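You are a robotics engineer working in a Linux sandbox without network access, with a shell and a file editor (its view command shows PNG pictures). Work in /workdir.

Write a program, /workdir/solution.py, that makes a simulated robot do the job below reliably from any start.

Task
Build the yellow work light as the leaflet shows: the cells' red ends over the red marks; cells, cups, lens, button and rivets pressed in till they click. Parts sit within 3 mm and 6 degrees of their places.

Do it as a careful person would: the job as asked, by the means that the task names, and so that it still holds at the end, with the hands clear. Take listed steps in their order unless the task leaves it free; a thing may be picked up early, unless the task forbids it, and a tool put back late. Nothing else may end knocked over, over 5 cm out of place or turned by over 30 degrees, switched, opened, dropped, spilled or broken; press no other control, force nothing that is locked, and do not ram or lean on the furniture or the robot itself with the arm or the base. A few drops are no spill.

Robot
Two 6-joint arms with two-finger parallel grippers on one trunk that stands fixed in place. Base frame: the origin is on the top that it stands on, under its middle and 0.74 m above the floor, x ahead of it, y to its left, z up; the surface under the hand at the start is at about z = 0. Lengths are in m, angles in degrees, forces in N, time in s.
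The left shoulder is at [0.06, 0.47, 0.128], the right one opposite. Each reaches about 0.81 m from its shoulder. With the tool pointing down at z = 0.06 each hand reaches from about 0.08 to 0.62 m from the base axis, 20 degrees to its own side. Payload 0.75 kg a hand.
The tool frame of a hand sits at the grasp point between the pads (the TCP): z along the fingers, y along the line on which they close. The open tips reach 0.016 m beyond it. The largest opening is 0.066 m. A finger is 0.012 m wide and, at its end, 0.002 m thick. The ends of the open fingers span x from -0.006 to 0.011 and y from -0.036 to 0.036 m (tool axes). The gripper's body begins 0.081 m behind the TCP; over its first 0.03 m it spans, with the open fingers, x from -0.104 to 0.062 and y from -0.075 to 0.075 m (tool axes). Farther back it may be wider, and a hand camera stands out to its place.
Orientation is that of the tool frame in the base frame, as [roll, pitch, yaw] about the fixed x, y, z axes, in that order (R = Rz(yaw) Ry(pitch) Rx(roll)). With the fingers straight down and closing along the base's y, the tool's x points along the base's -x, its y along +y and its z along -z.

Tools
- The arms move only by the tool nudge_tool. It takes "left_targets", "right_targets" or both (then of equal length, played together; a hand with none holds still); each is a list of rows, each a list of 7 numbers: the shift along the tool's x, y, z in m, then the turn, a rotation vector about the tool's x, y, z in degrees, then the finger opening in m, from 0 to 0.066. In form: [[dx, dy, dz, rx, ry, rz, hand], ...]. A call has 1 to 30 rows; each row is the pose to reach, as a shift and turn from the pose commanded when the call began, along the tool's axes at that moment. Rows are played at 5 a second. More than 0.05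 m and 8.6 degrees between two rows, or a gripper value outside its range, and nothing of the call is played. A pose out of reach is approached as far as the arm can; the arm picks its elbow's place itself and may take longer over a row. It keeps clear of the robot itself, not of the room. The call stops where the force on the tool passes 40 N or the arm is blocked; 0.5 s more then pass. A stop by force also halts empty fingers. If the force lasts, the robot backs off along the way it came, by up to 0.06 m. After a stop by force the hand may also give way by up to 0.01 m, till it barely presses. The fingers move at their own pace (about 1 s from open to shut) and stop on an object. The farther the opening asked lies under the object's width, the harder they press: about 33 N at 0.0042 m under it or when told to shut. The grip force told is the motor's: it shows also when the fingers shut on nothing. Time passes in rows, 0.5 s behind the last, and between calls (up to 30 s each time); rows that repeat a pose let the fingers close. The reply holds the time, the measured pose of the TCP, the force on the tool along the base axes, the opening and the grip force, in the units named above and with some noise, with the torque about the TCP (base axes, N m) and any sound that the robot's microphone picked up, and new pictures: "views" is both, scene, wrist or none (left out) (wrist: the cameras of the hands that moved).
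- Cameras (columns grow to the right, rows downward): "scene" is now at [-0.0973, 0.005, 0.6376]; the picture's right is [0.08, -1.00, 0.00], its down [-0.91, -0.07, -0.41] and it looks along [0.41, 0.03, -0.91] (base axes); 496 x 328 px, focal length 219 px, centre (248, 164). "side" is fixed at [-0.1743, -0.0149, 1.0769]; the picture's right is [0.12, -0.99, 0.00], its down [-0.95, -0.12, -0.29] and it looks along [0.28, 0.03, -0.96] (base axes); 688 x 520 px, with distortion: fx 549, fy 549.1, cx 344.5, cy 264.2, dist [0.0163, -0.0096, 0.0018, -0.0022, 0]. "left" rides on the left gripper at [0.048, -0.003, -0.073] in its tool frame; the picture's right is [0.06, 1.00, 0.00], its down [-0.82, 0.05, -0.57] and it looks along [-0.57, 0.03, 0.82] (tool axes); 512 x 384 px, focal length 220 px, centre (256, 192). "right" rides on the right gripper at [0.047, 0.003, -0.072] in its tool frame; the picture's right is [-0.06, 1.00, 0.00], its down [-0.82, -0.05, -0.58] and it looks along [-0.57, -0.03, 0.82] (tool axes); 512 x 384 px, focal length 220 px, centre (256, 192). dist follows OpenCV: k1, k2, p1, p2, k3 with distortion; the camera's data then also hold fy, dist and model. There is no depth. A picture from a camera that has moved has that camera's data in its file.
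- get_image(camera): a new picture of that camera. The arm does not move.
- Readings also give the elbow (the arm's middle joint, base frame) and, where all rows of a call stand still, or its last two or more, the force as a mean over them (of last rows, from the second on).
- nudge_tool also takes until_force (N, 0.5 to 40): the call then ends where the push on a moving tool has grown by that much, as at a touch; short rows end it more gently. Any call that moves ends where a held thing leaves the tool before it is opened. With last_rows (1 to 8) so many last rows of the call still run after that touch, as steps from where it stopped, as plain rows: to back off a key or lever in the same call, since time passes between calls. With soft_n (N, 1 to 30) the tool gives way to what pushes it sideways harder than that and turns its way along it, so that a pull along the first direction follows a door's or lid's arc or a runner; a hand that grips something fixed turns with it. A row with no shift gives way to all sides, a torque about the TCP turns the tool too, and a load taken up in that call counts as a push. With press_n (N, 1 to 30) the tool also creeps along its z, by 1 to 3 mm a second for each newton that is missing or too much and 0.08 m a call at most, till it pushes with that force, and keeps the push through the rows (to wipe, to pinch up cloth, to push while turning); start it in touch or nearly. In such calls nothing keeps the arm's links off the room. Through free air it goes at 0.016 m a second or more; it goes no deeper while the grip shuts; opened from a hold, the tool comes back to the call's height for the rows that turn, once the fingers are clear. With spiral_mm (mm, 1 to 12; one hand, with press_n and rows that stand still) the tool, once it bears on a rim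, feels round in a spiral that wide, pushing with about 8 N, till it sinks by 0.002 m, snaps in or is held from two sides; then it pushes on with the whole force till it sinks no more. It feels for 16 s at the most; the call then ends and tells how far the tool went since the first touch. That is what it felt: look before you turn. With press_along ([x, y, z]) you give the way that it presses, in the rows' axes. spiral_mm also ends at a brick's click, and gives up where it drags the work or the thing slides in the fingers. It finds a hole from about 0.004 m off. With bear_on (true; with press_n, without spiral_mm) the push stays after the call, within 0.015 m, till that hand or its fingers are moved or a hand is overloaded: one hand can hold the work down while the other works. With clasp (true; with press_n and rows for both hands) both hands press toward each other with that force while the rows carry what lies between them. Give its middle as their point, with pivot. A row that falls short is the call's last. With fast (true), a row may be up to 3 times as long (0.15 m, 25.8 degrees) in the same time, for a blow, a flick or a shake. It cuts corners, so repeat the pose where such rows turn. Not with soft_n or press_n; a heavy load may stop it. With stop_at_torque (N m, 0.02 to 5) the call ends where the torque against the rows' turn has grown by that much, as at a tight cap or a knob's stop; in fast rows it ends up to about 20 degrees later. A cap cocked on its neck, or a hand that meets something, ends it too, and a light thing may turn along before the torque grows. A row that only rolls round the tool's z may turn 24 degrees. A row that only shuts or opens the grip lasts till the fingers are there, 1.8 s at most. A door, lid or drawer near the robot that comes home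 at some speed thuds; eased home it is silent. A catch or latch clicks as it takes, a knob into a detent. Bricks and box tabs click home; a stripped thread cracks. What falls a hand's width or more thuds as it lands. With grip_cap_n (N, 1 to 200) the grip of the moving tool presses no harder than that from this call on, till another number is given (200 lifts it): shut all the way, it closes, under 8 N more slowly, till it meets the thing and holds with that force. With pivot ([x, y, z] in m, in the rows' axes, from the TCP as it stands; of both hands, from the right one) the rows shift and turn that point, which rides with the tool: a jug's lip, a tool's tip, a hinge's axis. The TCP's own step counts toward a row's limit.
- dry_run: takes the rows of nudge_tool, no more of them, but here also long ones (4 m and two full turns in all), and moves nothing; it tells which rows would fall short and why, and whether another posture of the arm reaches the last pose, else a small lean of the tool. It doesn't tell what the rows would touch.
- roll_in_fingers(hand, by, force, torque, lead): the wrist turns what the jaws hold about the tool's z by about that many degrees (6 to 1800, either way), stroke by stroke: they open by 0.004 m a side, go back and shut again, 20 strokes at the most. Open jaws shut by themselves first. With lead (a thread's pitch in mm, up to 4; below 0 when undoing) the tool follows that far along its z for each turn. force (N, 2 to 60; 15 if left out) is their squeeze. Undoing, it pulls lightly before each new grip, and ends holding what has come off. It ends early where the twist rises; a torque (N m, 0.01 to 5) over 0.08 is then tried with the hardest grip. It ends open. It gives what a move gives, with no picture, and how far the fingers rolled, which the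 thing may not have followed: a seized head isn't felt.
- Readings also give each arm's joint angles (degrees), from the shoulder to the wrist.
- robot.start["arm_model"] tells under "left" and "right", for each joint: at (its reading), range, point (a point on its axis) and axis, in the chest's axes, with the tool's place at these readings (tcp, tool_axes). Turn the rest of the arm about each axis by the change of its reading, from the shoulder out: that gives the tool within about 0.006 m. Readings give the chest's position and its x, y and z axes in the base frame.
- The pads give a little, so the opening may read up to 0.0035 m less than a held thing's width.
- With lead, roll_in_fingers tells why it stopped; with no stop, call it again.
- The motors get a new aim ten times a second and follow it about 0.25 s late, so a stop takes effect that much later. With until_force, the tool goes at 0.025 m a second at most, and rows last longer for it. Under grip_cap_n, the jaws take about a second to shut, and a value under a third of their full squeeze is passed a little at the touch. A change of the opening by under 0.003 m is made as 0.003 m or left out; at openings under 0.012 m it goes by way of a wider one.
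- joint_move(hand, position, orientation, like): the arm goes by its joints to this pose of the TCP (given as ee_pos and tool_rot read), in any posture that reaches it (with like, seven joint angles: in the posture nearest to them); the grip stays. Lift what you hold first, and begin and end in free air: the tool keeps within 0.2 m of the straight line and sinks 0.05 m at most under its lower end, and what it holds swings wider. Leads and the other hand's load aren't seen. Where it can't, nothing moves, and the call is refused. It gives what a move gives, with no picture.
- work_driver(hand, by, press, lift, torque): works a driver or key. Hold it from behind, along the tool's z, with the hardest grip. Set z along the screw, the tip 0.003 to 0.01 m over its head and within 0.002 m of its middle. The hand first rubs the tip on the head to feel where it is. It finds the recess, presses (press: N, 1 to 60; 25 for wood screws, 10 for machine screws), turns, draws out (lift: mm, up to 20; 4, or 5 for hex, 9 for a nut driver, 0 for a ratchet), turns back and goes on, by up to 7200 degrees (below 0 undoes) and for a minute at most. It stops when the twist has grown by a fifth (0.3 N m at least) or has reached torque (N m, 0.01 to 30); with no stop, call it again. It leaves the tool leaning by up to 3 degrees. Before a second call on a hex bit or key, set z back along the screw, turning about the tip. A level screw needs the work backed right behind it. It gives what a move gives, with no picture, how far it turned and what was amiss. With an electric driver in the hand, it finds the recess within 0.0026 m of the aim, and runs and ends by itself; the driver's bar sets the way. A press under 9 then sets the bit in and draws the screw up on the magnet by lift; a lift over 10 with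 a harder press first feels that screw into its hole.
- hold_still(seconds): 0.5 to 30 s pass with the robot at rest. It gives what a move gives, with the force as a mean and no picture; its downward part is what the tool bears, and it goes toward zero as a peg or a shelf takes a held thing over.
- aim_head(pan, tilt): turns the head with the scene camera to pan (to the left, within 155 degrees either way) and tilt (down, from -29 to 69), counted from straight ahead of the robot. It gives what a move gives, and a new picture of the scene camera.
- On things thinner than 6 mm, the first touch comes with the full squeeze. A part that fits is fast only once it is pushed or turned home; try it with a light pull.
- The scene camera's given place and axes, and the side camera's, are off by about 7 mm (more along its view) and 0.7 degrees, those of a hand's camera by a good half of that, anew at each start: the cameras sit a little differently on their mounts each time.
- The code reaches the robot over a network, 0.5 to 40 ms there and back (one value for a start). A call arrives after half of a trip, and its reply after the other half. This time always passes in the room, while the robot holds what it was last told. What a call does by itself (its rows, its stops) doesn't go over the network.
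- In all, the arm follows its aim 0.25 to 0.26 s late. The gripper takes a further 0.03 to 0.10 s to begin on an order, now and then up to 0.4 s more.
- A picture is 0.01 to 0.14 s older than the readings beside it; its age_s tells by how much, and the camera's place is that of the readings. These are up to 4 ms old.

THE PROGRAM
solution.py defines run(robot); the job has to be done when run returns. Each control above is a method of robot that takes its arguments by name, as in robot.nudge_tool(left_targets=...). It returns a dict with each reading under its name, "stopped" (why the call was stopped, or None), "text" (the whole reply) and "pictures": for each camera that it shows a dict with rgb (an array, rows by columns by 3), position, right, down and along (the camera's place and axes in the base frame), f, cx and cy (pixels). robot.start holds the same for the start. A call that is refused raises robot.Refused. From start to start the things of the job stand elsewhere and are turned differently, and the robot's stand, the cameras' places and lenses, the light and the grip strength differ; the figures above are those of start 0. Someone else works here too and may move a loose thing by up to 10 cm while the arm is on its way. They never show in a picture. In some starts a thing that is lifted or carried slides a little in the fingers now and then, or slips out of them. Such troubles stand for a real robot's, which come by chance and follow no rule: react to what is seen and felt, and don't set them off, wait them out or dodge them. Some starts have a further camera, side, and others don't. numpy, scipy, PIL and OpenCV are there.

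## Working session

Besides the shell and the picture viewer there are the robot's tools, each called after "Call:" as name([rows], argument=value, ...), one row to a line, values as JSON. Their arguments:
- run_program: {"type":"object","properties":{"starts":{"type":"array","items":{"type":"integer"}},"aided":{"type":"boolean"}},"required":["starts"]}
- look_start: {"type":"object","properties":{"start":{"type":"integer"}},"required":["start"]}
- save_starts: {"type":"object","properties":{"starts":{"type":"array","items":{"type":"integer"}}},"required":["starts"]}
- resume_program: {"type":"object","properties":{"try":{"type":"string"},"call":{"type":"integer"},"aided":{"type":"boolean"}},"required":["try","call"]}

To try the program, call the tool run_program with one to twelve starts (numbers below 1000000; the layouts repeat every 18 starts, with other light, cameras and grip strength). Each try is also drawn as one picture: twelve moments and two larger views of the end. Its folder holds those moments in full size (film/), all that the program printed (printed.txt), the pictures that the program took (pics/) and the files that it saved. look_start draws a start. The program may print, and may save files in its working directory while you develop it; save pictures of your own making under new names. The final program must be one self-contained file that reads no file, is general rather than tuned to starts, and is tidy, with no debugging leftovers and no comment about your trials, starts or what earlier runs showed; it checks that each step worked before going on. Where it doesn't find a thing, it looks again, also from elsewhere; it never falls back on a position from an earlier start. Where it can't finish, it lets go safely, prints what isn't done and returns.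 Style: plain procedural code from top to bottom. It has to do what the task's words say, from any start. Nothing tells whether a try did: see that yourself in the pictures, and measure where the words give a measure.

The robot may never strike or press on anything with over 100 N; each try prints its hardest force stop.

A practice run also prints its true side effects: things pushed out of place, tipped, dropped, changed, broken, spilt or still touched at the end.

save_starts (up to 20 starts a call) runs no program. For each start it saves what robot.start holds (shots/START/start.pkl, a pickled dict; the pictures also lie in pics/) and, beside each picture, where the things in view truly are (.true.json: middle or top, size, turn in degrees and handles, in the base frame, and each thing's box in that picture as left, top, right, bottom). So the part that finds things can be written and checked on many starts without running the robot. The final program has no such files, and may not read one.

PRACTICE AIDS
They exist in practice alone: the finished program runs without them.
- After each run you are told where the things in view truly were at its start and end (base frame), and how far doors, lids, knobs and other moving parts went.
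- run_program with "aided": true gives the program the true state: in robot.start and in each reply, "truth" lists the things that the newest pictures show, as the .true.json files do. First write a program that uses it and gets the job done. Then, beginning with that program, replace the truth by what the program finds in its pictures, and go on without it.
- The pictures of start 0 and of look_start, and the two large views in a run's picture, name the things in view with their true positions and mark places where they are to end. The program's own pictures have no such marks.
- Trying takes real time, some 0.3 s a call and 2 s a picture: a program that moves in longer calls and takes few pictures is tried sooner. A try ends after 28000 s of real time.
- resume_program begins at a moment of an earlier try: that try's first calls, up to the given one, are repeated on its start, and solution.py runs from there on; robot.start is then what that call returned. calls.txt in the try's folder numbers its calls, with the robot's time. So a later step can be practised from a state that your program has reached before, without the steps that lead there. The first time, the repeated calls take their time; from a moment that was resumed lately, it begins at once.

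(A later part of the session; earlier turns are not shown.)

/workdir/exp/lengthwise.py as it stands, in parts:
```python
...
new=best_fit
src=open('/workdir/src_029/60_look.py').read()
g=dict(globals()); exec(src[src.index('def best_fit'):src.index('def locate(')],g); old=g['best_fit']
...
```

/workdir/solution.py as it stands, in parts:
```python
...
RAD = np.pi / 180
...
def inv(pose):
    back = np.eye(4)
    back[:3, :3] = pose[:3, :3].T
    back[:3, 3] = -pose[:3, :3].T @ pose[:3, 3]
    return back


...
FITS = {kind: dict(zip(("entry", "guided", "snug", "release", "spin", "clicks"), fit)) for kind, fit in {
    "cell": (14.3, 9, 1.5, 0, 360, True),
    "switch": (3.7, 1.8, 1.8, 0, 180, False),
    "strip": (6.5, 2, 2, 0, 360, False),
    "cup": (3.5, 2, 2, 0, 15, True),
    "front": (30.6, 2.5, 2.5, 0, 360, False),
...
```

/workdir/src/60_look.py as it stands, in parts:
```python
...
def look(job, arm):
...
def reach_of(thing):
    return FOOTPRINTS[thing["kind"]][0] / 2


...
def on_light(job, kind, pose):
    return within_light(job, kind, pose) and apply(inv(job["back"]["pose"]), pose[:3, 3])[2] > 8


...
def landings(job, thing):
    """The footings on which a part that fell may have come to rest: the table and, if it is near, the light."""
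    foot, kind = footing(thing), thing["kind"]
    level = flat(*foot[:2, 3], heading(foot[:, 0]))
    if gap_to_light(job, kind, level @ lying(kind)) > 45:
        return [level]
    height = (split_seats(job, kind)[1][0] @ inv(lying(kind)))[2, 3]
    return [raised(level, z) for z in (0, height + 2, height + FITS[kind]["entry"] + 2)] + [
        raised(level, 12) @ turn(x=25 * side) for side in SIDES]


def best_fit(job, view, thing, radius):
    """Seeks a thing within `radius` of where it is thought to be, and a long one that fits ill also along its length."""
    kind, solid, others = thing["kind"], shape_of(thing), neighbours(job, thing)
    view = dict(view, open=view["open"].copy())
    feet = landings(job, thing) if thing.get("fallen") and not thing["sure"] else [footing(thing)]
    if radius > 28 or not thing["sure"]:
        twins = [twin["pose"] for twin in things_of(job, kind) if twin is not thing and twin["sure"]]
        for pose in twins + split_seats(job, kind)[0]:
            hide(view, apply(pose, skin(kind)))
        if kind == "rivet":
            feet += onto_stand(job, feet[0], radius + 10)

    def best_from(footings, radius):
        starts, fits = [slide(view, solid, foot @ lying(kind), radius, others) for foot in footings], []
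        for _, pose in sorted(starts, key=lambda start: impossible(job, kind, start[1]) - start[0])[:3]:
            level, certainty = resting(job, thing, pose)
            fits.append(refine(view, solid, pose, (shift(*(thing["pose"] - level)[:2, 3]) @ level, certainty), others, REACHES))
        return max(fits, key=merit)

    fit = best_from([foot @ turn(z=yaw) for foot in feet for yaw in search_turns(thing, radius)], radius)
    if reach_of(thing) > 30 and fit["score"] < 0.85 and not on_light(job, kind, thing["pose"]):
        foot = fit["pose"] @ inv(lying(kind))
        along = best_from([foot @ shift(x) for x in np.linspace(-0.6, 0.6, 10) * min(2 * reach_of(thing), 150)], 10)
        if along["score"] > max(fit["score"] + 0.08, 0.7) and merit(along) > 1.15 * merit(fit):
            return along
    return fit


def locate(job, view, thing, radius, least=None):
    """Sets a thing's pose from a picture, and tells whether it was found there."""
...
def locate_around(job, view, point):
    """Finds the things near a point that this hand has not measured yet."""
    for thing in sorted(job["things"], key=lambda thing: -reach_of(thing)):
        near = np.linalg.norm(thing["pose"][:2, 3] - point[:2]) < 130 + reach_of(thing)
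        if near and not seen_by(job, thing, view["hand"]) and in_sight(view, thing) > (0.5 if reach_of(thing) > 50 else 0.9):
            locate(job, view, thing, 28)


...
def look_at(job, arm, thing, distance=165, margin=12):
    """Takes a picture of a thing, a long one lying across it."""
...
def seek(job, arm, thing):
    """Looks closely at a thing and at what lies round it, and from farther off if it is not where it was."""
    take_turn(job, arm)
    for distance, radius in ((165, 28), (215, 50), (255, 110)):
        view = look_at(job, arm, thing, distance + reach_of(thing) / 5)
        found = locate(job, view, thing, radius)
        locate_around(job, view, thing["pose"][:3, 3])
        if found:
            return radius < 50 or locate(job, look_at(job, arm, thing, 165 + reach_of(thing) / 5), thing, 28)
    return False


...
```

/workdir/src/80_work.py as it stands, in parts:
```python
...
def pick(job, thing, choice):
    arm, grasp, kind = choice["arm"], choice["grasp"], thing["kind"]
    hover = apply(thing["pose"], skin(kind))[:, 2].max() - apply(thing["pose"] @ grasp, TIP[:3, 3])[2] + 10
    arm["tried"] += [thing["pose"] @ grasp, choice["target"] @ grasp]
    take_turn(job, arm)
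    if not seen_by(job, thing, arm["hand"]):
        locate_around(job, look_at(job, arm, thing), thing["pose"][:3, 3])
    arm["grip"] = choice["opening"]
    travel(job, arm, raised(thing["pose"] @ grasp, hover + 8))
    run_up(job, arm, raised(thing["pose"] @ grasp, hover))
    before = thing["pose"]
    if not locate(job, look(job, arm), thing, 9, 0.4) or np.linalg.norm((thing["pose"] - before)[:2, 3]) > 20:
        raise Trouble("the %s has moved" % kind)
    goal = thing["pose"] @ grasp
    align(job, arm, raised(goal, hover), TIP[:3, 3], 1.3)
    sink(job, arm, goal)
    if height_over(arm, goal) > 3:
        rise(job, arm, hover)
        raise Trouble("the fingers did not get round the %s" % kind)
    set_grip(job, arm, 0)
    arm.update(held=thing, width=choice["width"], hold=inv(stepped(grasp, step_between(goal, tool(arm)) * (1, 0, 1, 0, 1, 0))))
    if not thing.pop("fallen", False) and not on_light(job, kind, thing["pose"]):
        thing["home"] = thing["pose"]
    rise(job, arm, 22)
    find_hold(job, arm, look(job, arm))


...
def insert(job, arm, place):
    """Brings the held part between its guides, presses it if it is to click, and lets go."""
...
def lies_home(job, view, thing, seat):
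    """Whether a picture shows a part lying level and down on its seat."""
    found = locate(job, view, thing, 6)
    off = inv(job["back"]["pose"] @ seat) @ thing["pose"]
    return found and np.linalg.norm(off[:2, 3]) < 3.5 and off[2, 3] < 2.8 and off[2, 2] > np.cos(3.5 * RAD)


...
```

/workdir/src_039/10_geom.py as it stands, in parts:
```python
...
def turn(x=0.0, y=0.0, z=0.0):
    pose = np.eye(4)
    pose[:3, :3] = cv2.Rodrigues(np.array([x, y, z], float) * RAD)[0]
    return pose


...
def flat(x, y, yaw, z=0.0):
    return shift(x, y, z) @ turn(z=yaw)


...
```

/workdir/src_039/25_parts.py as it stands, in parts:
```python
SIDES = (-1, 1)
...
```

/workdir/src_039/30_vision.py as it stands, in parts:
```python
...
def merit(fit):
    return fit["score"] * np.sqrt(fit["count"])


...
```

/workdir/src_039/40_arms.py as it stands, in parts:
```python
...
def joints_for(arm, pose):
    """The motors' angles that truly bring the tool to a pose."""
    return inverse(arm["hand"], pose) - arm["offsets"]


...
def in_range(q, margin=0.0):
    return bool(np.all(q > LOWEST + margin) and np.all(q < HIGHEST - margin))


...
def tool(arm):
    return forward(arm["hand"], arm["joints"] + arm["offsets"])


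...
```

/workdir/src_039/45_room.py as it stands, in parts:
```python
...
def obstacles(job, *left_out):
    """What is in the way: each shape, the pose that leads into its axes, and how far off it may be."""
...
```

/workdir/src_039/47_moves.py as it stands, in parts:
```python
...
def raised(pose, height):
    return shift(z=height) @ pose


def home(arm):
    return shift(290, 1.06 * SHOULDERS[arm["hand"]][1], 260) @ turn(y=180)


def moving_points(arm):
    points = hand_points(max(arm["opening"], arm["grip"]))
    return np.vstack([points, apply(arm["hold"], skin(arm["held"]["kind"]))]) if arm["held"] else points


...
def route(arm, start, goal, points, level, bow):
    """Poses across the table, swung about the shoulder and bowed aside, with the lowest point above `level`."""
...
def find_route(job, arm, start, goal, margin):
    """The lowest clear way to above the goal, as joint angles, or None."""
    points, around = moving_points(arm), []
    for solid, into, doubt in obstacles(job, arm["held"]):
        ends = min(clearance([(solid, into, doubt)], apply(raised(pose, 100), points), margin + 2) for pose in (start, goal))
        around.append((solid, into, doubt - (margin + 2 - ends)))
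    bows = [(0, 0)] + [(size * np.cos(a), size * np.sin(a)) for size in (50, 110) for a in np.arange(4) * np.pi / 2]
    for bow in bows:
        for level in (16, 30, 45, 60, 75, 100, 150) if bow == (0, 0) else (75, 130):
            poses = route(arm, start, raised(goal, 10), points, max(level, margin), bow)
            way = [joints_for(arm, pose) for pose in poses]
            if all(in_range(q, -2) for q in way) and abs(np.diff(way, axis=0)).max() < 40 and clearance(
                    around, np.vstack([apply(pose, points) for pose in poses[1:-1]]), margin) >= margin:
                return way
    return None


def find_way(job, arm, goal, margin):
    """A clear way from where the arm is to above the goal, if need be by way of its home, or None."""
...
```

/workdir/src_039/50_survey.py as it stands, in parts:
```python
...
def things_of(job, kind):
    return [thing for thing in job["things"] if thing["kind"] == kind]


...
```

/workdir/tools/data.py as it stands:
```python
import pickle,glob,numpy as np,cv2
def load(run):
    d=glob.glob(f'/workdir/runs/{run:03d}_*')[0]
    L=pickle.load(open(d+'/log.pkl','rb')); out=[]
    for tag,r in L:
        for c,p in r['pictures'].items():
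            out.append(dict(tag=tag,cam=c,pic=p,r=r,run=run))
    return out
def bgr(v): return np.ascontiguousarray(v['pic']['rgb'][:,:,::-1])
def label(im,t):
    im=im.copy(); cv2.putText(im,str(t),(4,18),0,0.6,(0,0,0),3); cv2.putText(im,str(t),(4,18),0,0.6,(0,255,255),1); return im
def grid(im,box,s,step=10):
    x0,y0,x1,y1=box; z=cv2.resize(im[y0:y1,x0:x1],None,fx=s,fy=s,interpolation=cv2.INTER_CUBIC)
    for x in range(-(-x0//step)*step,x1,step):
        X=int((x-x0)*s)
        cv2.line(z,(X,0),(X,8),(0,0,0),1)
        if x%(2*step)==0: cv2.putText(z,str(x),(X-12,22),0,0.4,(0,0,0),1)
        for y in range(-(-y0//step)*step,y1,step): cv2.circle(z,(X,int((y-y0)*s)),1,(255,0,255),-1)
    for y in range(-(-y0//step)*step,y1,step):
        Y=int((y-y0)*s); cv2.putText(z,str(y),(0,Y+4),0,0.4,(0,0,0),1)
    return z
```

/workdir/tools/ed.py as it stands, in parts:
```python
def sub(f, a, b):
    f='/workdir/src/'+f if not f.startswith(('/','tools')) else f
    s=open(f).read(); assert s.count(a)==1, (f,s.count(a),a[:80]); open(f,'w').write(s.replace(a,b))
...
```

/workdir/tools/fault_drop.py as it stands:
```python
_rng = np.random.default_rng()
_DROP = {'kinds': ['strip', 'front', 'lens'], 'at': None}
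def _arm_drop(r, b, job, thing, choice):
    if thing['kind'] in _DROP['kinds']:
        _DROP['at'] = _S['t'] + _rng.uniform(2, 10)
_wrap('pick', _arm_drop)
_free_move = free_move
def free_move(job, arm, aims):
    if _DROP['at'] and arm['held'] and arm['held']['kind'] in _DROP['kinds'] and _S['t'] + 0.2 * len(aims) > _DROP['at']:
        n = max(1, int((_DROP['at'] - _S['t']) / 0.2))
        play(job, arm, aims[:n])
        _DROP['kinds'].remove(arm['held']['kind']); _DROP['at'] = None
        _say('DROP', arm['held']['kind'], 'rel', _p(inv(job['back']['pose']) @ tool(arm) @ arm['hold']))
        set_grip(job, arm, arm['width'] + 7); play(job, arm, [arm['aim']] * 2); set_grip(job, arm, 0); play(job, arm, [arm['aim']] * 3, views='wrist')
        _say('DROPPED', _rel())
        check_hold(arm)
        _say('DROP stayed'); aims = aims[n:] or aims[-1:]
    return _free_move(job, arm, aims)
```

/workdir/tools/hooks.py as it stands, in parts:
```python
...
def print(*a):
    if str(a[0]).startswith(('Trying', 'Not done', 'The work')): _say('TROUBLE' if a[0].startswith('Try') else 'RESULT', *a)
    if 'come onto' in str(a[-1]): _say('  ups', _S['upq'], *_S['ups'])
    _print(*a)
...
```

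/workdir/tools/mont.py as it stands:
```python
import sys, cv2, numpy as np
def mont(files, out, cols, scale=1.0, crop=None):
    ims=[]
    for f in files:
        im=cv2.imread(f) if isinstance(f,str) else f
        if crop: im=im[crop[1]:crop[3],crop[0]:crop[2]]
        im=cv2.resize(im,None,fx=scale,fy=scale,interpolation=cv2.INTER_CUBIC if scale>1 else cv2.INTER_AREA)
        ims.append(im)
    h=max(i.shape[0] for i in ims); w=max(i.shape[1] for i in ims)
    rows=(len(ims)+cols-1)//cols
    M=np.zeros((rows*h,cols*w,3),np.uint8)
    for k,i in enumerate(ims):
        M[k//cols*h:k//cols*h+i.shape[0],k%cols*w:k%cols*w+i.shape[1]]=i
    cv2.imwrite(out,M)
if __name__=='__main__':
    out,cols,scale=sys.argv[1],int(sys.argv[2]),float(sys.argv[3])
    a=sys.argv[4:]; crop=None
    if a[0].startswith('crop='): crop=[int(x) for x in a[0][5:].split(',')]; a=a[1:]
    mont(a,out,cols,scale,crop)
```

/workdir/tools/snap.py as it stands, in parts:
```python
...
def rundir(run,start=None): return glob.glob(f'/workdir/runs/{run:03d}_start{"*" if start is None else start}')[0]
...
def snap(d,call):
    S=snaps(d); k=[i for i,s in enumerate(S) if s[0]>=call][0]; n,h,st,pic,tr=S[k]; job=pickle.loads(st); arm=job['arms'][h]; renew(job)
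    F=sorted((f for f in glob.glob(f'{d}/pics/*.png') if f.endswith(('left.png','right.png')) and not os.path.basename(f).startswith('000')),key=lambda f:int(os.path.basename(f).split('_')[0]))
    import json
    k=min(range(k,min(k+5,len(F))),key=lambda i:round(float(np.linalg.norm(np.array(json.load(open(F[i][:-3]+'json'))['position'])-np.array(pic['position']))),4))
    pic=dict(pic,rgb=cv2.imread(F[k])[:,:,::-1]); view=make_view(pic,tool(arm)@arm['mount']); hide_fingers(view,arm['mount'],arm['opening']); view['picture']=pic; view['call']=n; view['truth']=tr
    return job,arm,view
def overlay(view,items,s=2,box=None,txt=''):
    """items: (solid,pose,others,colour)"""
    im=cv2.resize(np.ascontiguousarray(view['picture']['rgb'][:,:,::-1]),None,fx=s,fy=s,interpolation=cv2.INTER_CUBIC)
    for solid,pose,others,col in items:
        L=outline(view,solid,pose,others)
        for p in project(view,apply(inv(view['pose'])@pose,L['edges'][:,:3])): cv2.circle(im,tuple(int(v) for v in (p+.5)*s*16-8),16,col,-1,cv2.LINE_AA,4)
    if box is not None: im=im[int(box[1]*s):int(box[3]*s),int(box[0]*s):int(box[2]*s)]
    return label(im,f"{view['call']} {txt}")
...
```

```bash
cd /workdir; grep -E " DROP " runs/042_start*/trace.txt | cut -c15-110; echo; grep -E "front|TROUBLE|DROP|hold" runs/042_start7409/trace.txt | sed -n '/STEP 8/,/DONE front/p' | grep -v stock | cut -c1-170 | head -40
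```

```text
7408/trace.txt:196   374 DROP strip rel [ 49.8 -35.9  70.2   1.5   0.1 -58.6]
7408/trace.txt:360   641 DROP front rel [-5.5 20.1 93.7  1.  -1.1  7.8]
7409/trace.txt:505   883 DROP lens rel [-7.1 28.5 88.5  2.2  0.1 38. ]
7410/trace.txt:214   390 DROP strip rel [19.6 35.7 69.6 -0.4 -0.2  0.3]
7410/trace.txt:431   767 DROP front rel [ 80.9 -22.2  88.8   1.4   0.5 -62.3]
7410/trace.txt:512   918 DROP lens rel [32.5 32.4 96.5 -1.2 -0.4 18.3]
7411/trace.txt:353   642 DROP front rel [-38.3 -42.4  87.8   0.9  -0.    0. ]
7412/trace.txt:185   354 DROP strip rel [23.1 30.1 59.9  0.5  0.2  0.3]
7413/trace.txt:414   750 DROP front rel [37.1 33.7 74.6  0.   0.1  0.2]

356   630 STEP 8 front
358   635   fit front r28 s0.85 n311 step [   2.8    9.9   -1.7   -0.3   -0.  -179.2] at [ 288.9 -453.9   -1.7 -143.2] 0.2s
358   635  inspect front True
358   635  plan front cost 1.3 right open 66 tool [ 291.8 -451.7   33.3 -180.    -0.2 -143.2] -> [228.8  38.7  49.3 179.9   0.1 -14.2] 0.0s
361   643   fit front r9 s0.86 n242 step [-0.1 -0.1  0.2 -0.1 -0.2 -0. ] at [ 288.9 -453.8   -1.5 -143.2] 0.0s
368   653 TROUBLE Trying again: stopped in row 3 (right hand): the held thing left the tool; the commanded pose is now the measured one
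371   658 STEP 8 front
375   664   fit front r28 s0.85 n341 step [ 1.4 -0.1 -1.5  0.  -0.2  0.2] at [ 291.3 -454.5   -1.5 -143.1] 0.2s
375   664  inspect front True
375   664  plan front cost 1.9 right open 66 tool [ 288.6 -456.5   33.5  180.     0.2   36.9] -> [ 235.6   37.    49.3 -179.9   -0.1  165.8] 0.0s
378   672   fit front r9 s0.85 n235 step [-0.   0.  -0.  -0.   0.1  0. ] at [ 291.3 -454.5   -1.5 -143.1] 0.1s
386   682   hold True step [ 0.1 -0.   0.1  0.1 -0.   0.1] open 55.1
387   685 TROUBLE Trying again: stopped in row 10 (right hand): the held thing left the tool; the commanded pose is now the measured one
390   689 STEP 8 front
394   696   fit front r28 s0.73 n291 step [ 65.3  -2.8  -1.4   0.2   0.2 167.9] at [ 346.4 -326.7   -1.4   82.2] 0.3s
394   696  inspect front True
394   696  plan front cost 2.9 right open 66 tool [ 346.9 -323.2   33.7  179.9    0.1  -97.8] -> [ 235.6   37.    49.3 -179.9   -0.1  165.8] 0.1s
397   704   fit front r9 s0.79 n222 step [-0.1  0.3 -0.2  0.1  0.3 -0. ] at [ 346.  -326.7   -1.6   82.2] 0.1s
404   712   hold True step [-0.4 -0.  -0.1 -0.1 -0.1  0.2] open 55.1
409   724   hold True step [-0.1  0.   0.  -0.   0.   0. ] open 55.1
421   741   fit front r6 s0.71 n199 step [-0.1  0.   0.1  0.2  0.3 -0. ] at [231.5  39.3  14.  -13.8] 0.0s
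421   741 DONE front by hand [-0.5  1.3 -0. ] back [0.231, 0.04, 0.022] -14.0 | cell[-58.7  -0.2  13. ] y0 t7; cup[-66.9  -0.2  36. ] y107 t0; cup[ 1.   0.2 36. ] y-104 t
```

```bash
cd /workdir && grep -A14 " DROP strip" runs/042_start7412/trace.txt | cut -c1-330 | head -14; echo; grep -A9 " DROP front" runs/042_start7408/trace.txt | cut -c1-150; cat > exp/after.py <<'EOF'
import sys; sys.path.insert(0, '/workdir/tools')
from snap import *
ims = []
for s, c in ((7408, 371), (7410, 520), (7411, 362), (7412, 193), (7413, 423), (7409, 394)):
    job, arm, view = snap(rundir(42, s), c)
    ims.append(overlay(view, [], 1, (0, 0, 512, 260), str(s)))
mont(ims, '/workdir/v/a.png', 3)
EOF
python3 exp/after.py
```

```text
185   354 DROP strip rel [23.1 30.1 59.9  0.5  0.2  0.3]
188   358   grip 0.0 26.2
189   359 TROUBLE Trying again: the strip is not in the fingers
192   363 STEP 3 strip
194   367   fit strip r28 s0.51 n114 step [ -8.   -5.9  12.9 -28.3  -1.    3.6] at [213.8  11.6  12.9 168.4] 0.8s
194   367   fit cup r28 s0.80 n23 step [-6.8  5.5  0.1 -0.1 -0.   0. ] at [ 184.7 -109.1    0.1    0. ] 0.0s
194   367  inspect strip True
194   367  plan strip cost 1.6 left open 59 tool [215.6   2.5  28.7 151.7  -0.1 168.4] -> [253.9  27.9  36.1 179.7  -0.1 164.5] 0.1s
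197   376   fit strip r9 s0.84 n200 step [ -0.6  -0.4   3.5 -12.1  -0.6  -0.1] at [214.1  10.2  16.1 168.7] 0.0s
203   390 TROUBLE Trying again: the arm does not come onto its pose
203   390   ups [-76.9  70.6  11.2  18.7 133.6 -56. ] [-4.7 22.8 -0.9 -0.1  0.1 -0.1][ -0.   10.5 -20.7   2.8   9.7   4.1] [-5.3 23.2  0.  -0.2  0.1 -0.2][  0.   11.  -21.5   2.8  10.1   4.2] [-5.4 25.2 -1.7  0.4  0.1  0.3][ -0.1  10.8 -21.6   3.    9.8   4.7] [-5.6 22.2  1.6 -0.2 -0.1 -0.2][  0.1  10.7 -20.5   2.6   9.6   4.2] 
205   393 STEP 3 strip
205   393 TROUBLE Trying again: the strip cannot be looked at
205   393 STEP 3 strip

360   641 DROP front rel [-5.5 20.1 93.7  1.  -1.1  7.8]
363   644   grip 0.0 25.6
364   646 TROUBLE Trying again: the front is not in the fingers
367   650 STEP 8 front
369   655   fit front r28 s0.28 n85 step [ -5.9 -18.4 -85.4  26.4  -4.1  -6.5] at [229.8 -33.4   8.7  15.5] 0.6s
369   655   fit front r28 s0.28 n85 step [ -5.9 -18.4 -85.4  26.4  -4.1  -6.5] at [229.8 -33.4   8.7  15.5] 0.6s
371   659   fit front r50 s0.31 n106 step [-15.4 -26.7 -81.1   8.9   2.5  -7.7] at [224.2 -44.7  12.7  15.4] 1.1s
371   659   fit front r28 s0.28 n83 step [-14.5 -18.9 -86.4  25.2  -0.9  -7.5] at [222.1 -37.1   7.5  15.3] 0.5s
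373   664   fit front r110 s0.41 n87 step [ -0.7 104.1 -95.6   2.    1.  170.9] at [ 187.4   81.7   -0.1 -166.3] 16.4s
373   664   fit front r28 s0.29 n79 step [ 15.1 -23.7 -80.   24.3   3.4  -8.4] at [251.1 -30.2  14.5  15.4] 0.6s
```

View /workdir/v/a.png

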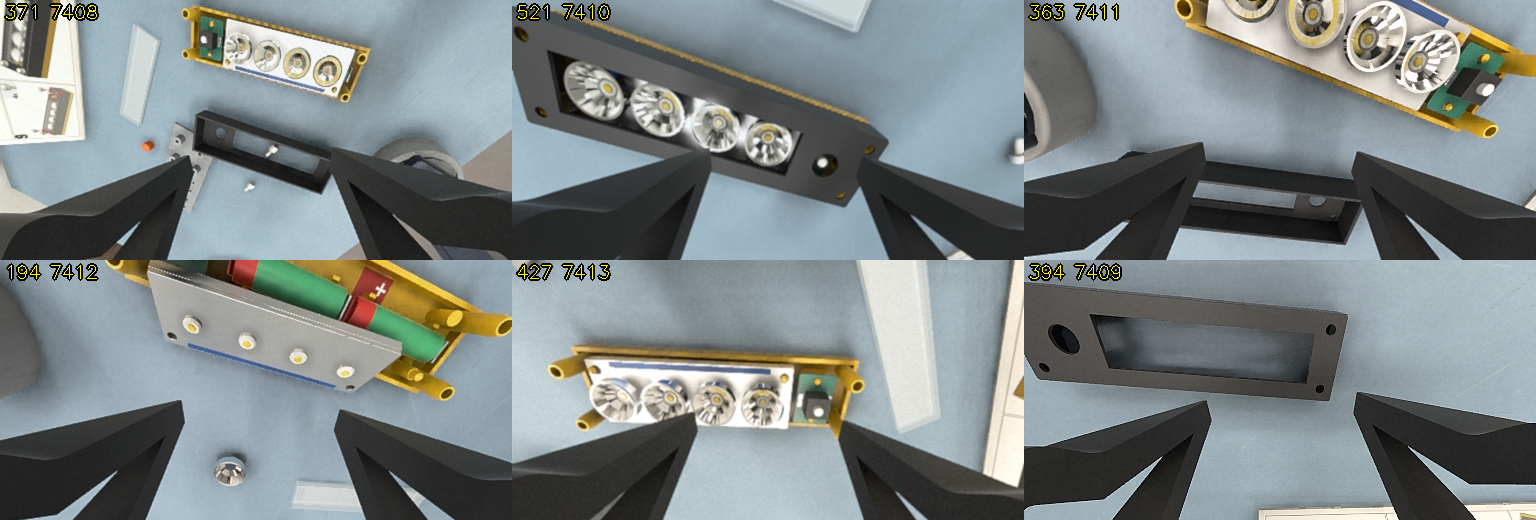

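```bash
cd /workdir && sed -n '/^def suits/,/^def /p;/^def in_range/,/^def /p;/^def glide/,/^def /p' src/40_arms.py src/45_room.py | grep -v '^$'; grep -n "LOWEST" src/40_arms.py | head -3; cat > exp/stuck.py <<'EOF'
import sys; sys.path.insert(0, '/workdir/tools')
from snap import *
n, c, st = pickle.load(open(rundir(42, 7412) + '/ck_205.pkl', 'rb')); job = pickle.loads(st); arm = job['arms']['left']
print(arm['joints'], tool(arm)[:3, 3], arm['held'], arm['grip'])
pts = moving_points(arm)
for level in (16, 75):
    P = route(arm, tool(arm), raised(home(arm), 10), pts, level, (0, 0)); W = np.array([joints_for(arm, p) for p in P])
    print(level, W[:3], [in_range(q, -2) for q in W][:6], abs(np.diff(W, axis=0)).max())
t = time.time(); print(find_way(job, arm, home(arm), 14) is None, time.time() - t)
t = time.time(); print(find_way(job, job['arms']['right'], home(job['arms']['right']), 14) is None, time.time() - t)
EOF
python3 exp/stuck.py
```

```text
def in_range(q, margin=0.0):
    return bool(np.all(q > LOWEST + margin) and np.all(q < HIGHEST - margin))
def suits(arm, pose, margin):
def suits(arm, pose, margin):
    """Whether an arm reaches a pose with some degrees to spare, without stretching past the mast."""
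    wrist = apply(pose, (0, 0, -WRIST_TO_TCP))
    return in_range(joints_for(arm, pose), margin) and (wrist[0] > 60 or wrist[1] * np.sign(SHOULDERS[arm["hand"]][1]) > 40)
def tool(arm):
def glide(hand, way, easing=0.4, pace=1.0):
    """Spaces rows along a way of joint angles, so that the arm starts and ends gently."""
    way = np.vstack([np.linspace(a, b, int(abs(b - a).max() / 4) + 2)[:-1] for a, b in zip(way, way[1:])] + [way[-1]])
    lengths = np.r_[0, np.cumsum(row_lengths(hand, way))]
    marks = [0.0]
    while len(marks) == 1 or marks[-1] < lengths[-1]:
        marks.append(marks[-1] + min(pace, 0.4 + marks[-1], easing * (lengths[-1] - marks[-1] + easing / 8)))
    return list(np.array([np.interp(marks[1:], lengths, joint) for joint in way.T]).T)
# ---------------------------------------------------------------------------------------------
# Keeping clear of things
# ---------------------------------------------------------------------------------------------
FINGER = np.array([(x, y, 16.2 - depth) for depth in (0, 3, 6, 10, 14, 19, 25, 32, 40, 50, 62, 76)
                   for x in np.linspace(-1.5 - 0.36 * depth, 8.5 + 0.21 * depth, 3 + depth // 20)
                   for y in np.linspace(0.1 * depth, 1.6 + 0.42 * depth, 2 + depth // 30)])
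BODY = np.array([(x, y, -81) for x in np.linspace(-104, 62, 11) for y in np.linspace(-75, 75, 10)]
                + [(x, y, -111) for x in (-104, -20, 62) for y in (-75, -25, 25, 75)]
                + [(x, y, z) for x, z in ((48, -72), (65, -60), (78, -79), (65, -100)) for y in (-24, -8, 8, 24)]
                + [(x, y, z) for x in (-45, 45) for y in (-45, 45) for z in (-160, -230)])
# The robot's mast and arm bases; the next work place on the right, the leaflet and the wall behind it.
MAST = shape([cone(0, 0, 0, 20, 55, 55, "black")] + [cone(-0.3 * z, 0, z, z + 30, 36, 36, "black") for z in range(0, 400, 30)], 50)
BASES = [shape([cone(x, y, 0, 25, 108, 108, "black"), cone(x, y, 25, 170, 60, 60, "black")], 50) for x, y, _ in SHOULDERS.values()]
ROBOT = [(MAST, np.eye(4), 14)] + [(base, np.eye(4), 0) for base in BASES]
NEXT_PLACE = shape([box(-200, 430, -400, 0, 0, 35, "mat"), box(430, 900, -400, 0, 0, 300, "white")], 500)
LEAFLET, LEAFLET_LEAN = shape([box(0, 100, -212, 212, 0, 300, "white")], 500), turn(y=28)
WALL = shape([box(185, 300, -900, 900, 0, 900, "white")], 500)
ROUGH = 15
def hand_points(opening):
9:LOWEST = np.array([-170, -98, 30, -170, 12, -172])
57:    return bool(np.all(q > LOWEST + margin) and np.all(q < HIGHEST - margin))
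[-76.9   58.22  31.81  16.29 125.88 -59.38] [209.72  24.15  79.21] None 66.0
16 [[-76.9   58.22  31.81  16.29 125.88 -59.38]
 [-74.08  55.51  35.26  15.47 123.96 -57.52]
 [-71.26  52.81  38.67  14.7  122.06 -55.62]] [False, True, True, True, True, True] 3.4512086787784533
75 [[-76.9   55.33  31.6   17.05 128.82 -58.13]
 [-74.08  52.59  35.26  16.16 126.74 -56.38]
 [-71.26  49.9   38.79  15.33 124.72 -54.54]] [False, False, True, True, True, True] 3.6606129456953553
True 0.40862488746643066
False 0.0033156871795654297
```

```bash
cd /workdir && python3 - <<'EOF'
exec(open('/workdir/tools/ed.py').read())
sub('47_moves.py', '''    points, around = moving_points(arm), []
    for solid, into, doubt in obstacles(job, arm["held"]):''', '''    points, around, spare = moving_points(arm), [], -2 if in_range(arm["joints"], -2) else -10
    for solid, into, doubt in obstacles(job, arm["held"]):''')
sub('47_moves.py', 'in_range(q, -2) for q in way', 'in_range(q, spare) for q in way')
sub('60_look.py', '''        raised(level, 12) @ turn(x=25 * side) for side in SIDES]''', '''        raised(level, abs(roll) / 2) @ turn(x=roll) for roll in (-40, -22, 22, 40)]''')
sub('60_look.py', '''        if along["score"] > max(fit["score"] + 0.08, 0.7) and merit(along) > 1.15 * merit(fit):
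            return along
    return fit
''', '''        if along["score"] > max(fit["score"] + 0.08, 0.7) and merit(along) > 1.15 * merit(fit):
            fit = along
    if kind in ("strip", "front") and radius > 20:
        fit = max(fit, best_from([fit["pose"] @ turn(z=180)], 4), key=merit)
    return fit
''')
sub('60_look.py', '''        view = look_at(job, arm, thing, distance + reach_of(thing) / 5)
        found = locate(job, view, thing, radius)
        locate_around(job, view, thing["pose"][:3, 3])
        if found:
            return radius < 50 or locate(job, look_at(job, arm, thing, 165 + reach_of(thing) / 5), thing, 28)
''', '''        before, view = thing["pose"], look_at(job, arm, thing, distance + reach_of(thing) / 5)
        found = locate(job, view, thing, radius)
        locate_around(job, view, thing["pose"][:3, 3])
        if found:
            well_seen = radius < 50 and np.linalg.norm((thing["pose"] - before)[:2, 3]) < 40
            return well_seen or locate(job, look_at(job, arm, thing, 165 + reach_of(thing) / 5), thing, 28)
''')
EOF
python3 exp/stuck.py | tail -2
cat > exp/flip.py <<'EOF'
import sys, re; sys.path.insert(0, '/workdir/tools')
from snap import *
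def _p(T): return np.r_[T[:3, 3], Rotation.from_matrix(T[:3, :3]).as_euler('xyz', degrees=True)]
job, arm, view = snap(rundir(42, 7409), 394); t = things_of(job, 'front')[0]; f = best_fit(job, view, t, 28); print('7409', f['score'], _p(f['pose']))
job, arm, view = snap(rundir(42, 7412), 194); t = things_of(job, 'strip')[0]; f = best_fit(job, view, t, 28); print('7412', f['score'], _p(f['pose']))
# margin between the two ways round, in ordinary looks and in the look after seating
out = {}
for d in sorted(glob.glob('/workdir/runs/038_start*')) + [rundir(42, 7409)]:
    L = open(d + '/trace.txt').read().split('\n')
    for i, l in enumerate(L):
        m = re.match(r'\s*(\d+)\s+\d+\s+fit (front|strip) r(28|6) s(\S+) .* at \[(.*)\]', l)
        if m and (m[3] == '6' or 'inspect ' + m[2] in ' '.join(L[i:i + 6])):
            job, arm, view = snap(d, int(m[1])); ts = things_of(job, m[2])
            if not ts: continue
            t = ts[0]; x, y, z, yaw = map(float, m[5].split()); ms = []
            for flip in (0, 180):
                t.update(pose=flat(x, y, yaw + flip, z), sure=True); ms.append(best_fit(job, view, t, 4))
            out.setdefault(m[2] + m[3], []).append('%.2f/%.2f' % (ms[0]['score'], merit(ms[1]) / max(merit(ms[0]), 1e-6)))
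for k, v in out.items(): print(k, *v)
EOF
python3 exp/flip.py
```

```text
False 0.0518796443939209
False 0.0035767555236816406
7409 0.8596967414751153 [ 346.38 -326.65   -1.36   -0.1     0.08  -97.77]
7412 0.809063988184349 [214.84  10.09  14.26 -40.21  -0.12 168.48]
strip28 0.93/0.53 0.97/0.44 0.92/0.58 0.98/0.38 0.97/0.52 0.97/0.42 0.97/0.36 0.97/0.57 0.96/0.46 0.98/0.35 0.97/0.50 0.98/0.36 0.97/0.57 0.98/0.56 0.96/0.47
strip6 0.93/0.73 0.95/0.36 0.91/0.46 0.97/0.37 0.96/0.40 0.93/0.34 0.95/0.37 0.96/0.63 0.94/0.37 0.96/0.38 0.90/0.33 0.94/0.38 0.91/0.32
front28 0.90/0.77 0.89/0.78 0.85/0.74 0.86/0.75 0.83/0.75 0.88/0.77 0.88/0.76 0.87/0.77 0.85/0.76 0.89/0.77 0.85/0.74 0.85/0.74 0.87/0.77 0.88/0.81 0.85/0.74 0.84/0.75 0.73/1.28
front6 0.73/0.86 0.79/0.88 0.74/0.80 0.85/0.79 0.80/0.84 0.73/0.87 0.79/0.78 0.76/0.79 0.76/0.89 0.77/0.90 0.70/0.84 0.70/0.88 0.71/1.16
```

```bash
cd /workdir && python3 - <<'EOF'
exec(open('/workdir/tools/ed.py').read())
sub('60_look.py', '''    if kind in ("strip", "front") and radius > 20:
        fit = max(fit, best_from([fit["pose"] @ turn(z=180)], 4), key=merit)
    return fit
''', '''    if kind in ("strip", "front") and (radius > 20 or on_light(job, kind, fit["pose"])):
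        other_way = best_from([fit["pose"] @ turn(z=180)], 4)
        if merit(other_way) > 1.05 * merit(fit):
            fit = other_way
    return fit
''')
sub('60_look.py', '''    """Seeks a thing within `radius` of where it is thought to be, and a long one that fits ill also along its length."""''',
 '''    """Seeks a thing within `radius` of where it is thought to be; a long one also along its length, and end for end."""''')
sub('80_work.py', '''    before = thing["pose"]
    if not locate(job, look(job, arm), thing, 9, 0.4) or np.linalg.norm((thing["pose"] - before)[:2, 3]) > 20:
''', '''    before = thing["pose"]
    found = locate(job, look(job, arm), thing, 9, 0.4)
    if not found or np.linalg.norm((thing["pose"] - before)[:2, 3]) > 20 or thing["pose"][:3, 0] @ before[:3, 0] < 0:
''')
sub('80_work.py', '''    """Whether a picture shows a part lying level and down on its seat."""
    found = locate(job, view, thing, 6)
    off = inv(job["back"]["pose"] @ seat) @ thing["pose"]
    return found and np.linalg.norm(off[:2, 3]) < 3.5 and off[2, 3] < 2.8 and off[2, 2] > np.cos(3.5 * RAD)
''', '''    """Whether a picture shows a part lying level, the right way round and down on its seat."""
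    found = locate(job, view, thing, 6)
    off = inv(job["back"]["pose"] @ seat) @ thing["pose"]
    square = off[2, 2] > np.cos(3.5 * RAD) and (off[0, 0] > 0 or FITS[thing["kind"]]["spin"] < 360)
    return found and square and np.linalg.norm(off[:2, 3]) < 3.5 and off[2, 3] < 2.8
''')
EOF
sed -i 's/_rng.uniform(2, 10)/_rng.uniform(0, 9)/; s/, views=.wrist.)/)/' tools/fault_drop.py
tools/mk.sh && cat tools/fault_drop.py >> solution.py && python3 -c "import ast;ast.parse(open('solution.py').read())"; rm -rf src_043; cp -r src src_043
```

```text
2244 solution.py
```

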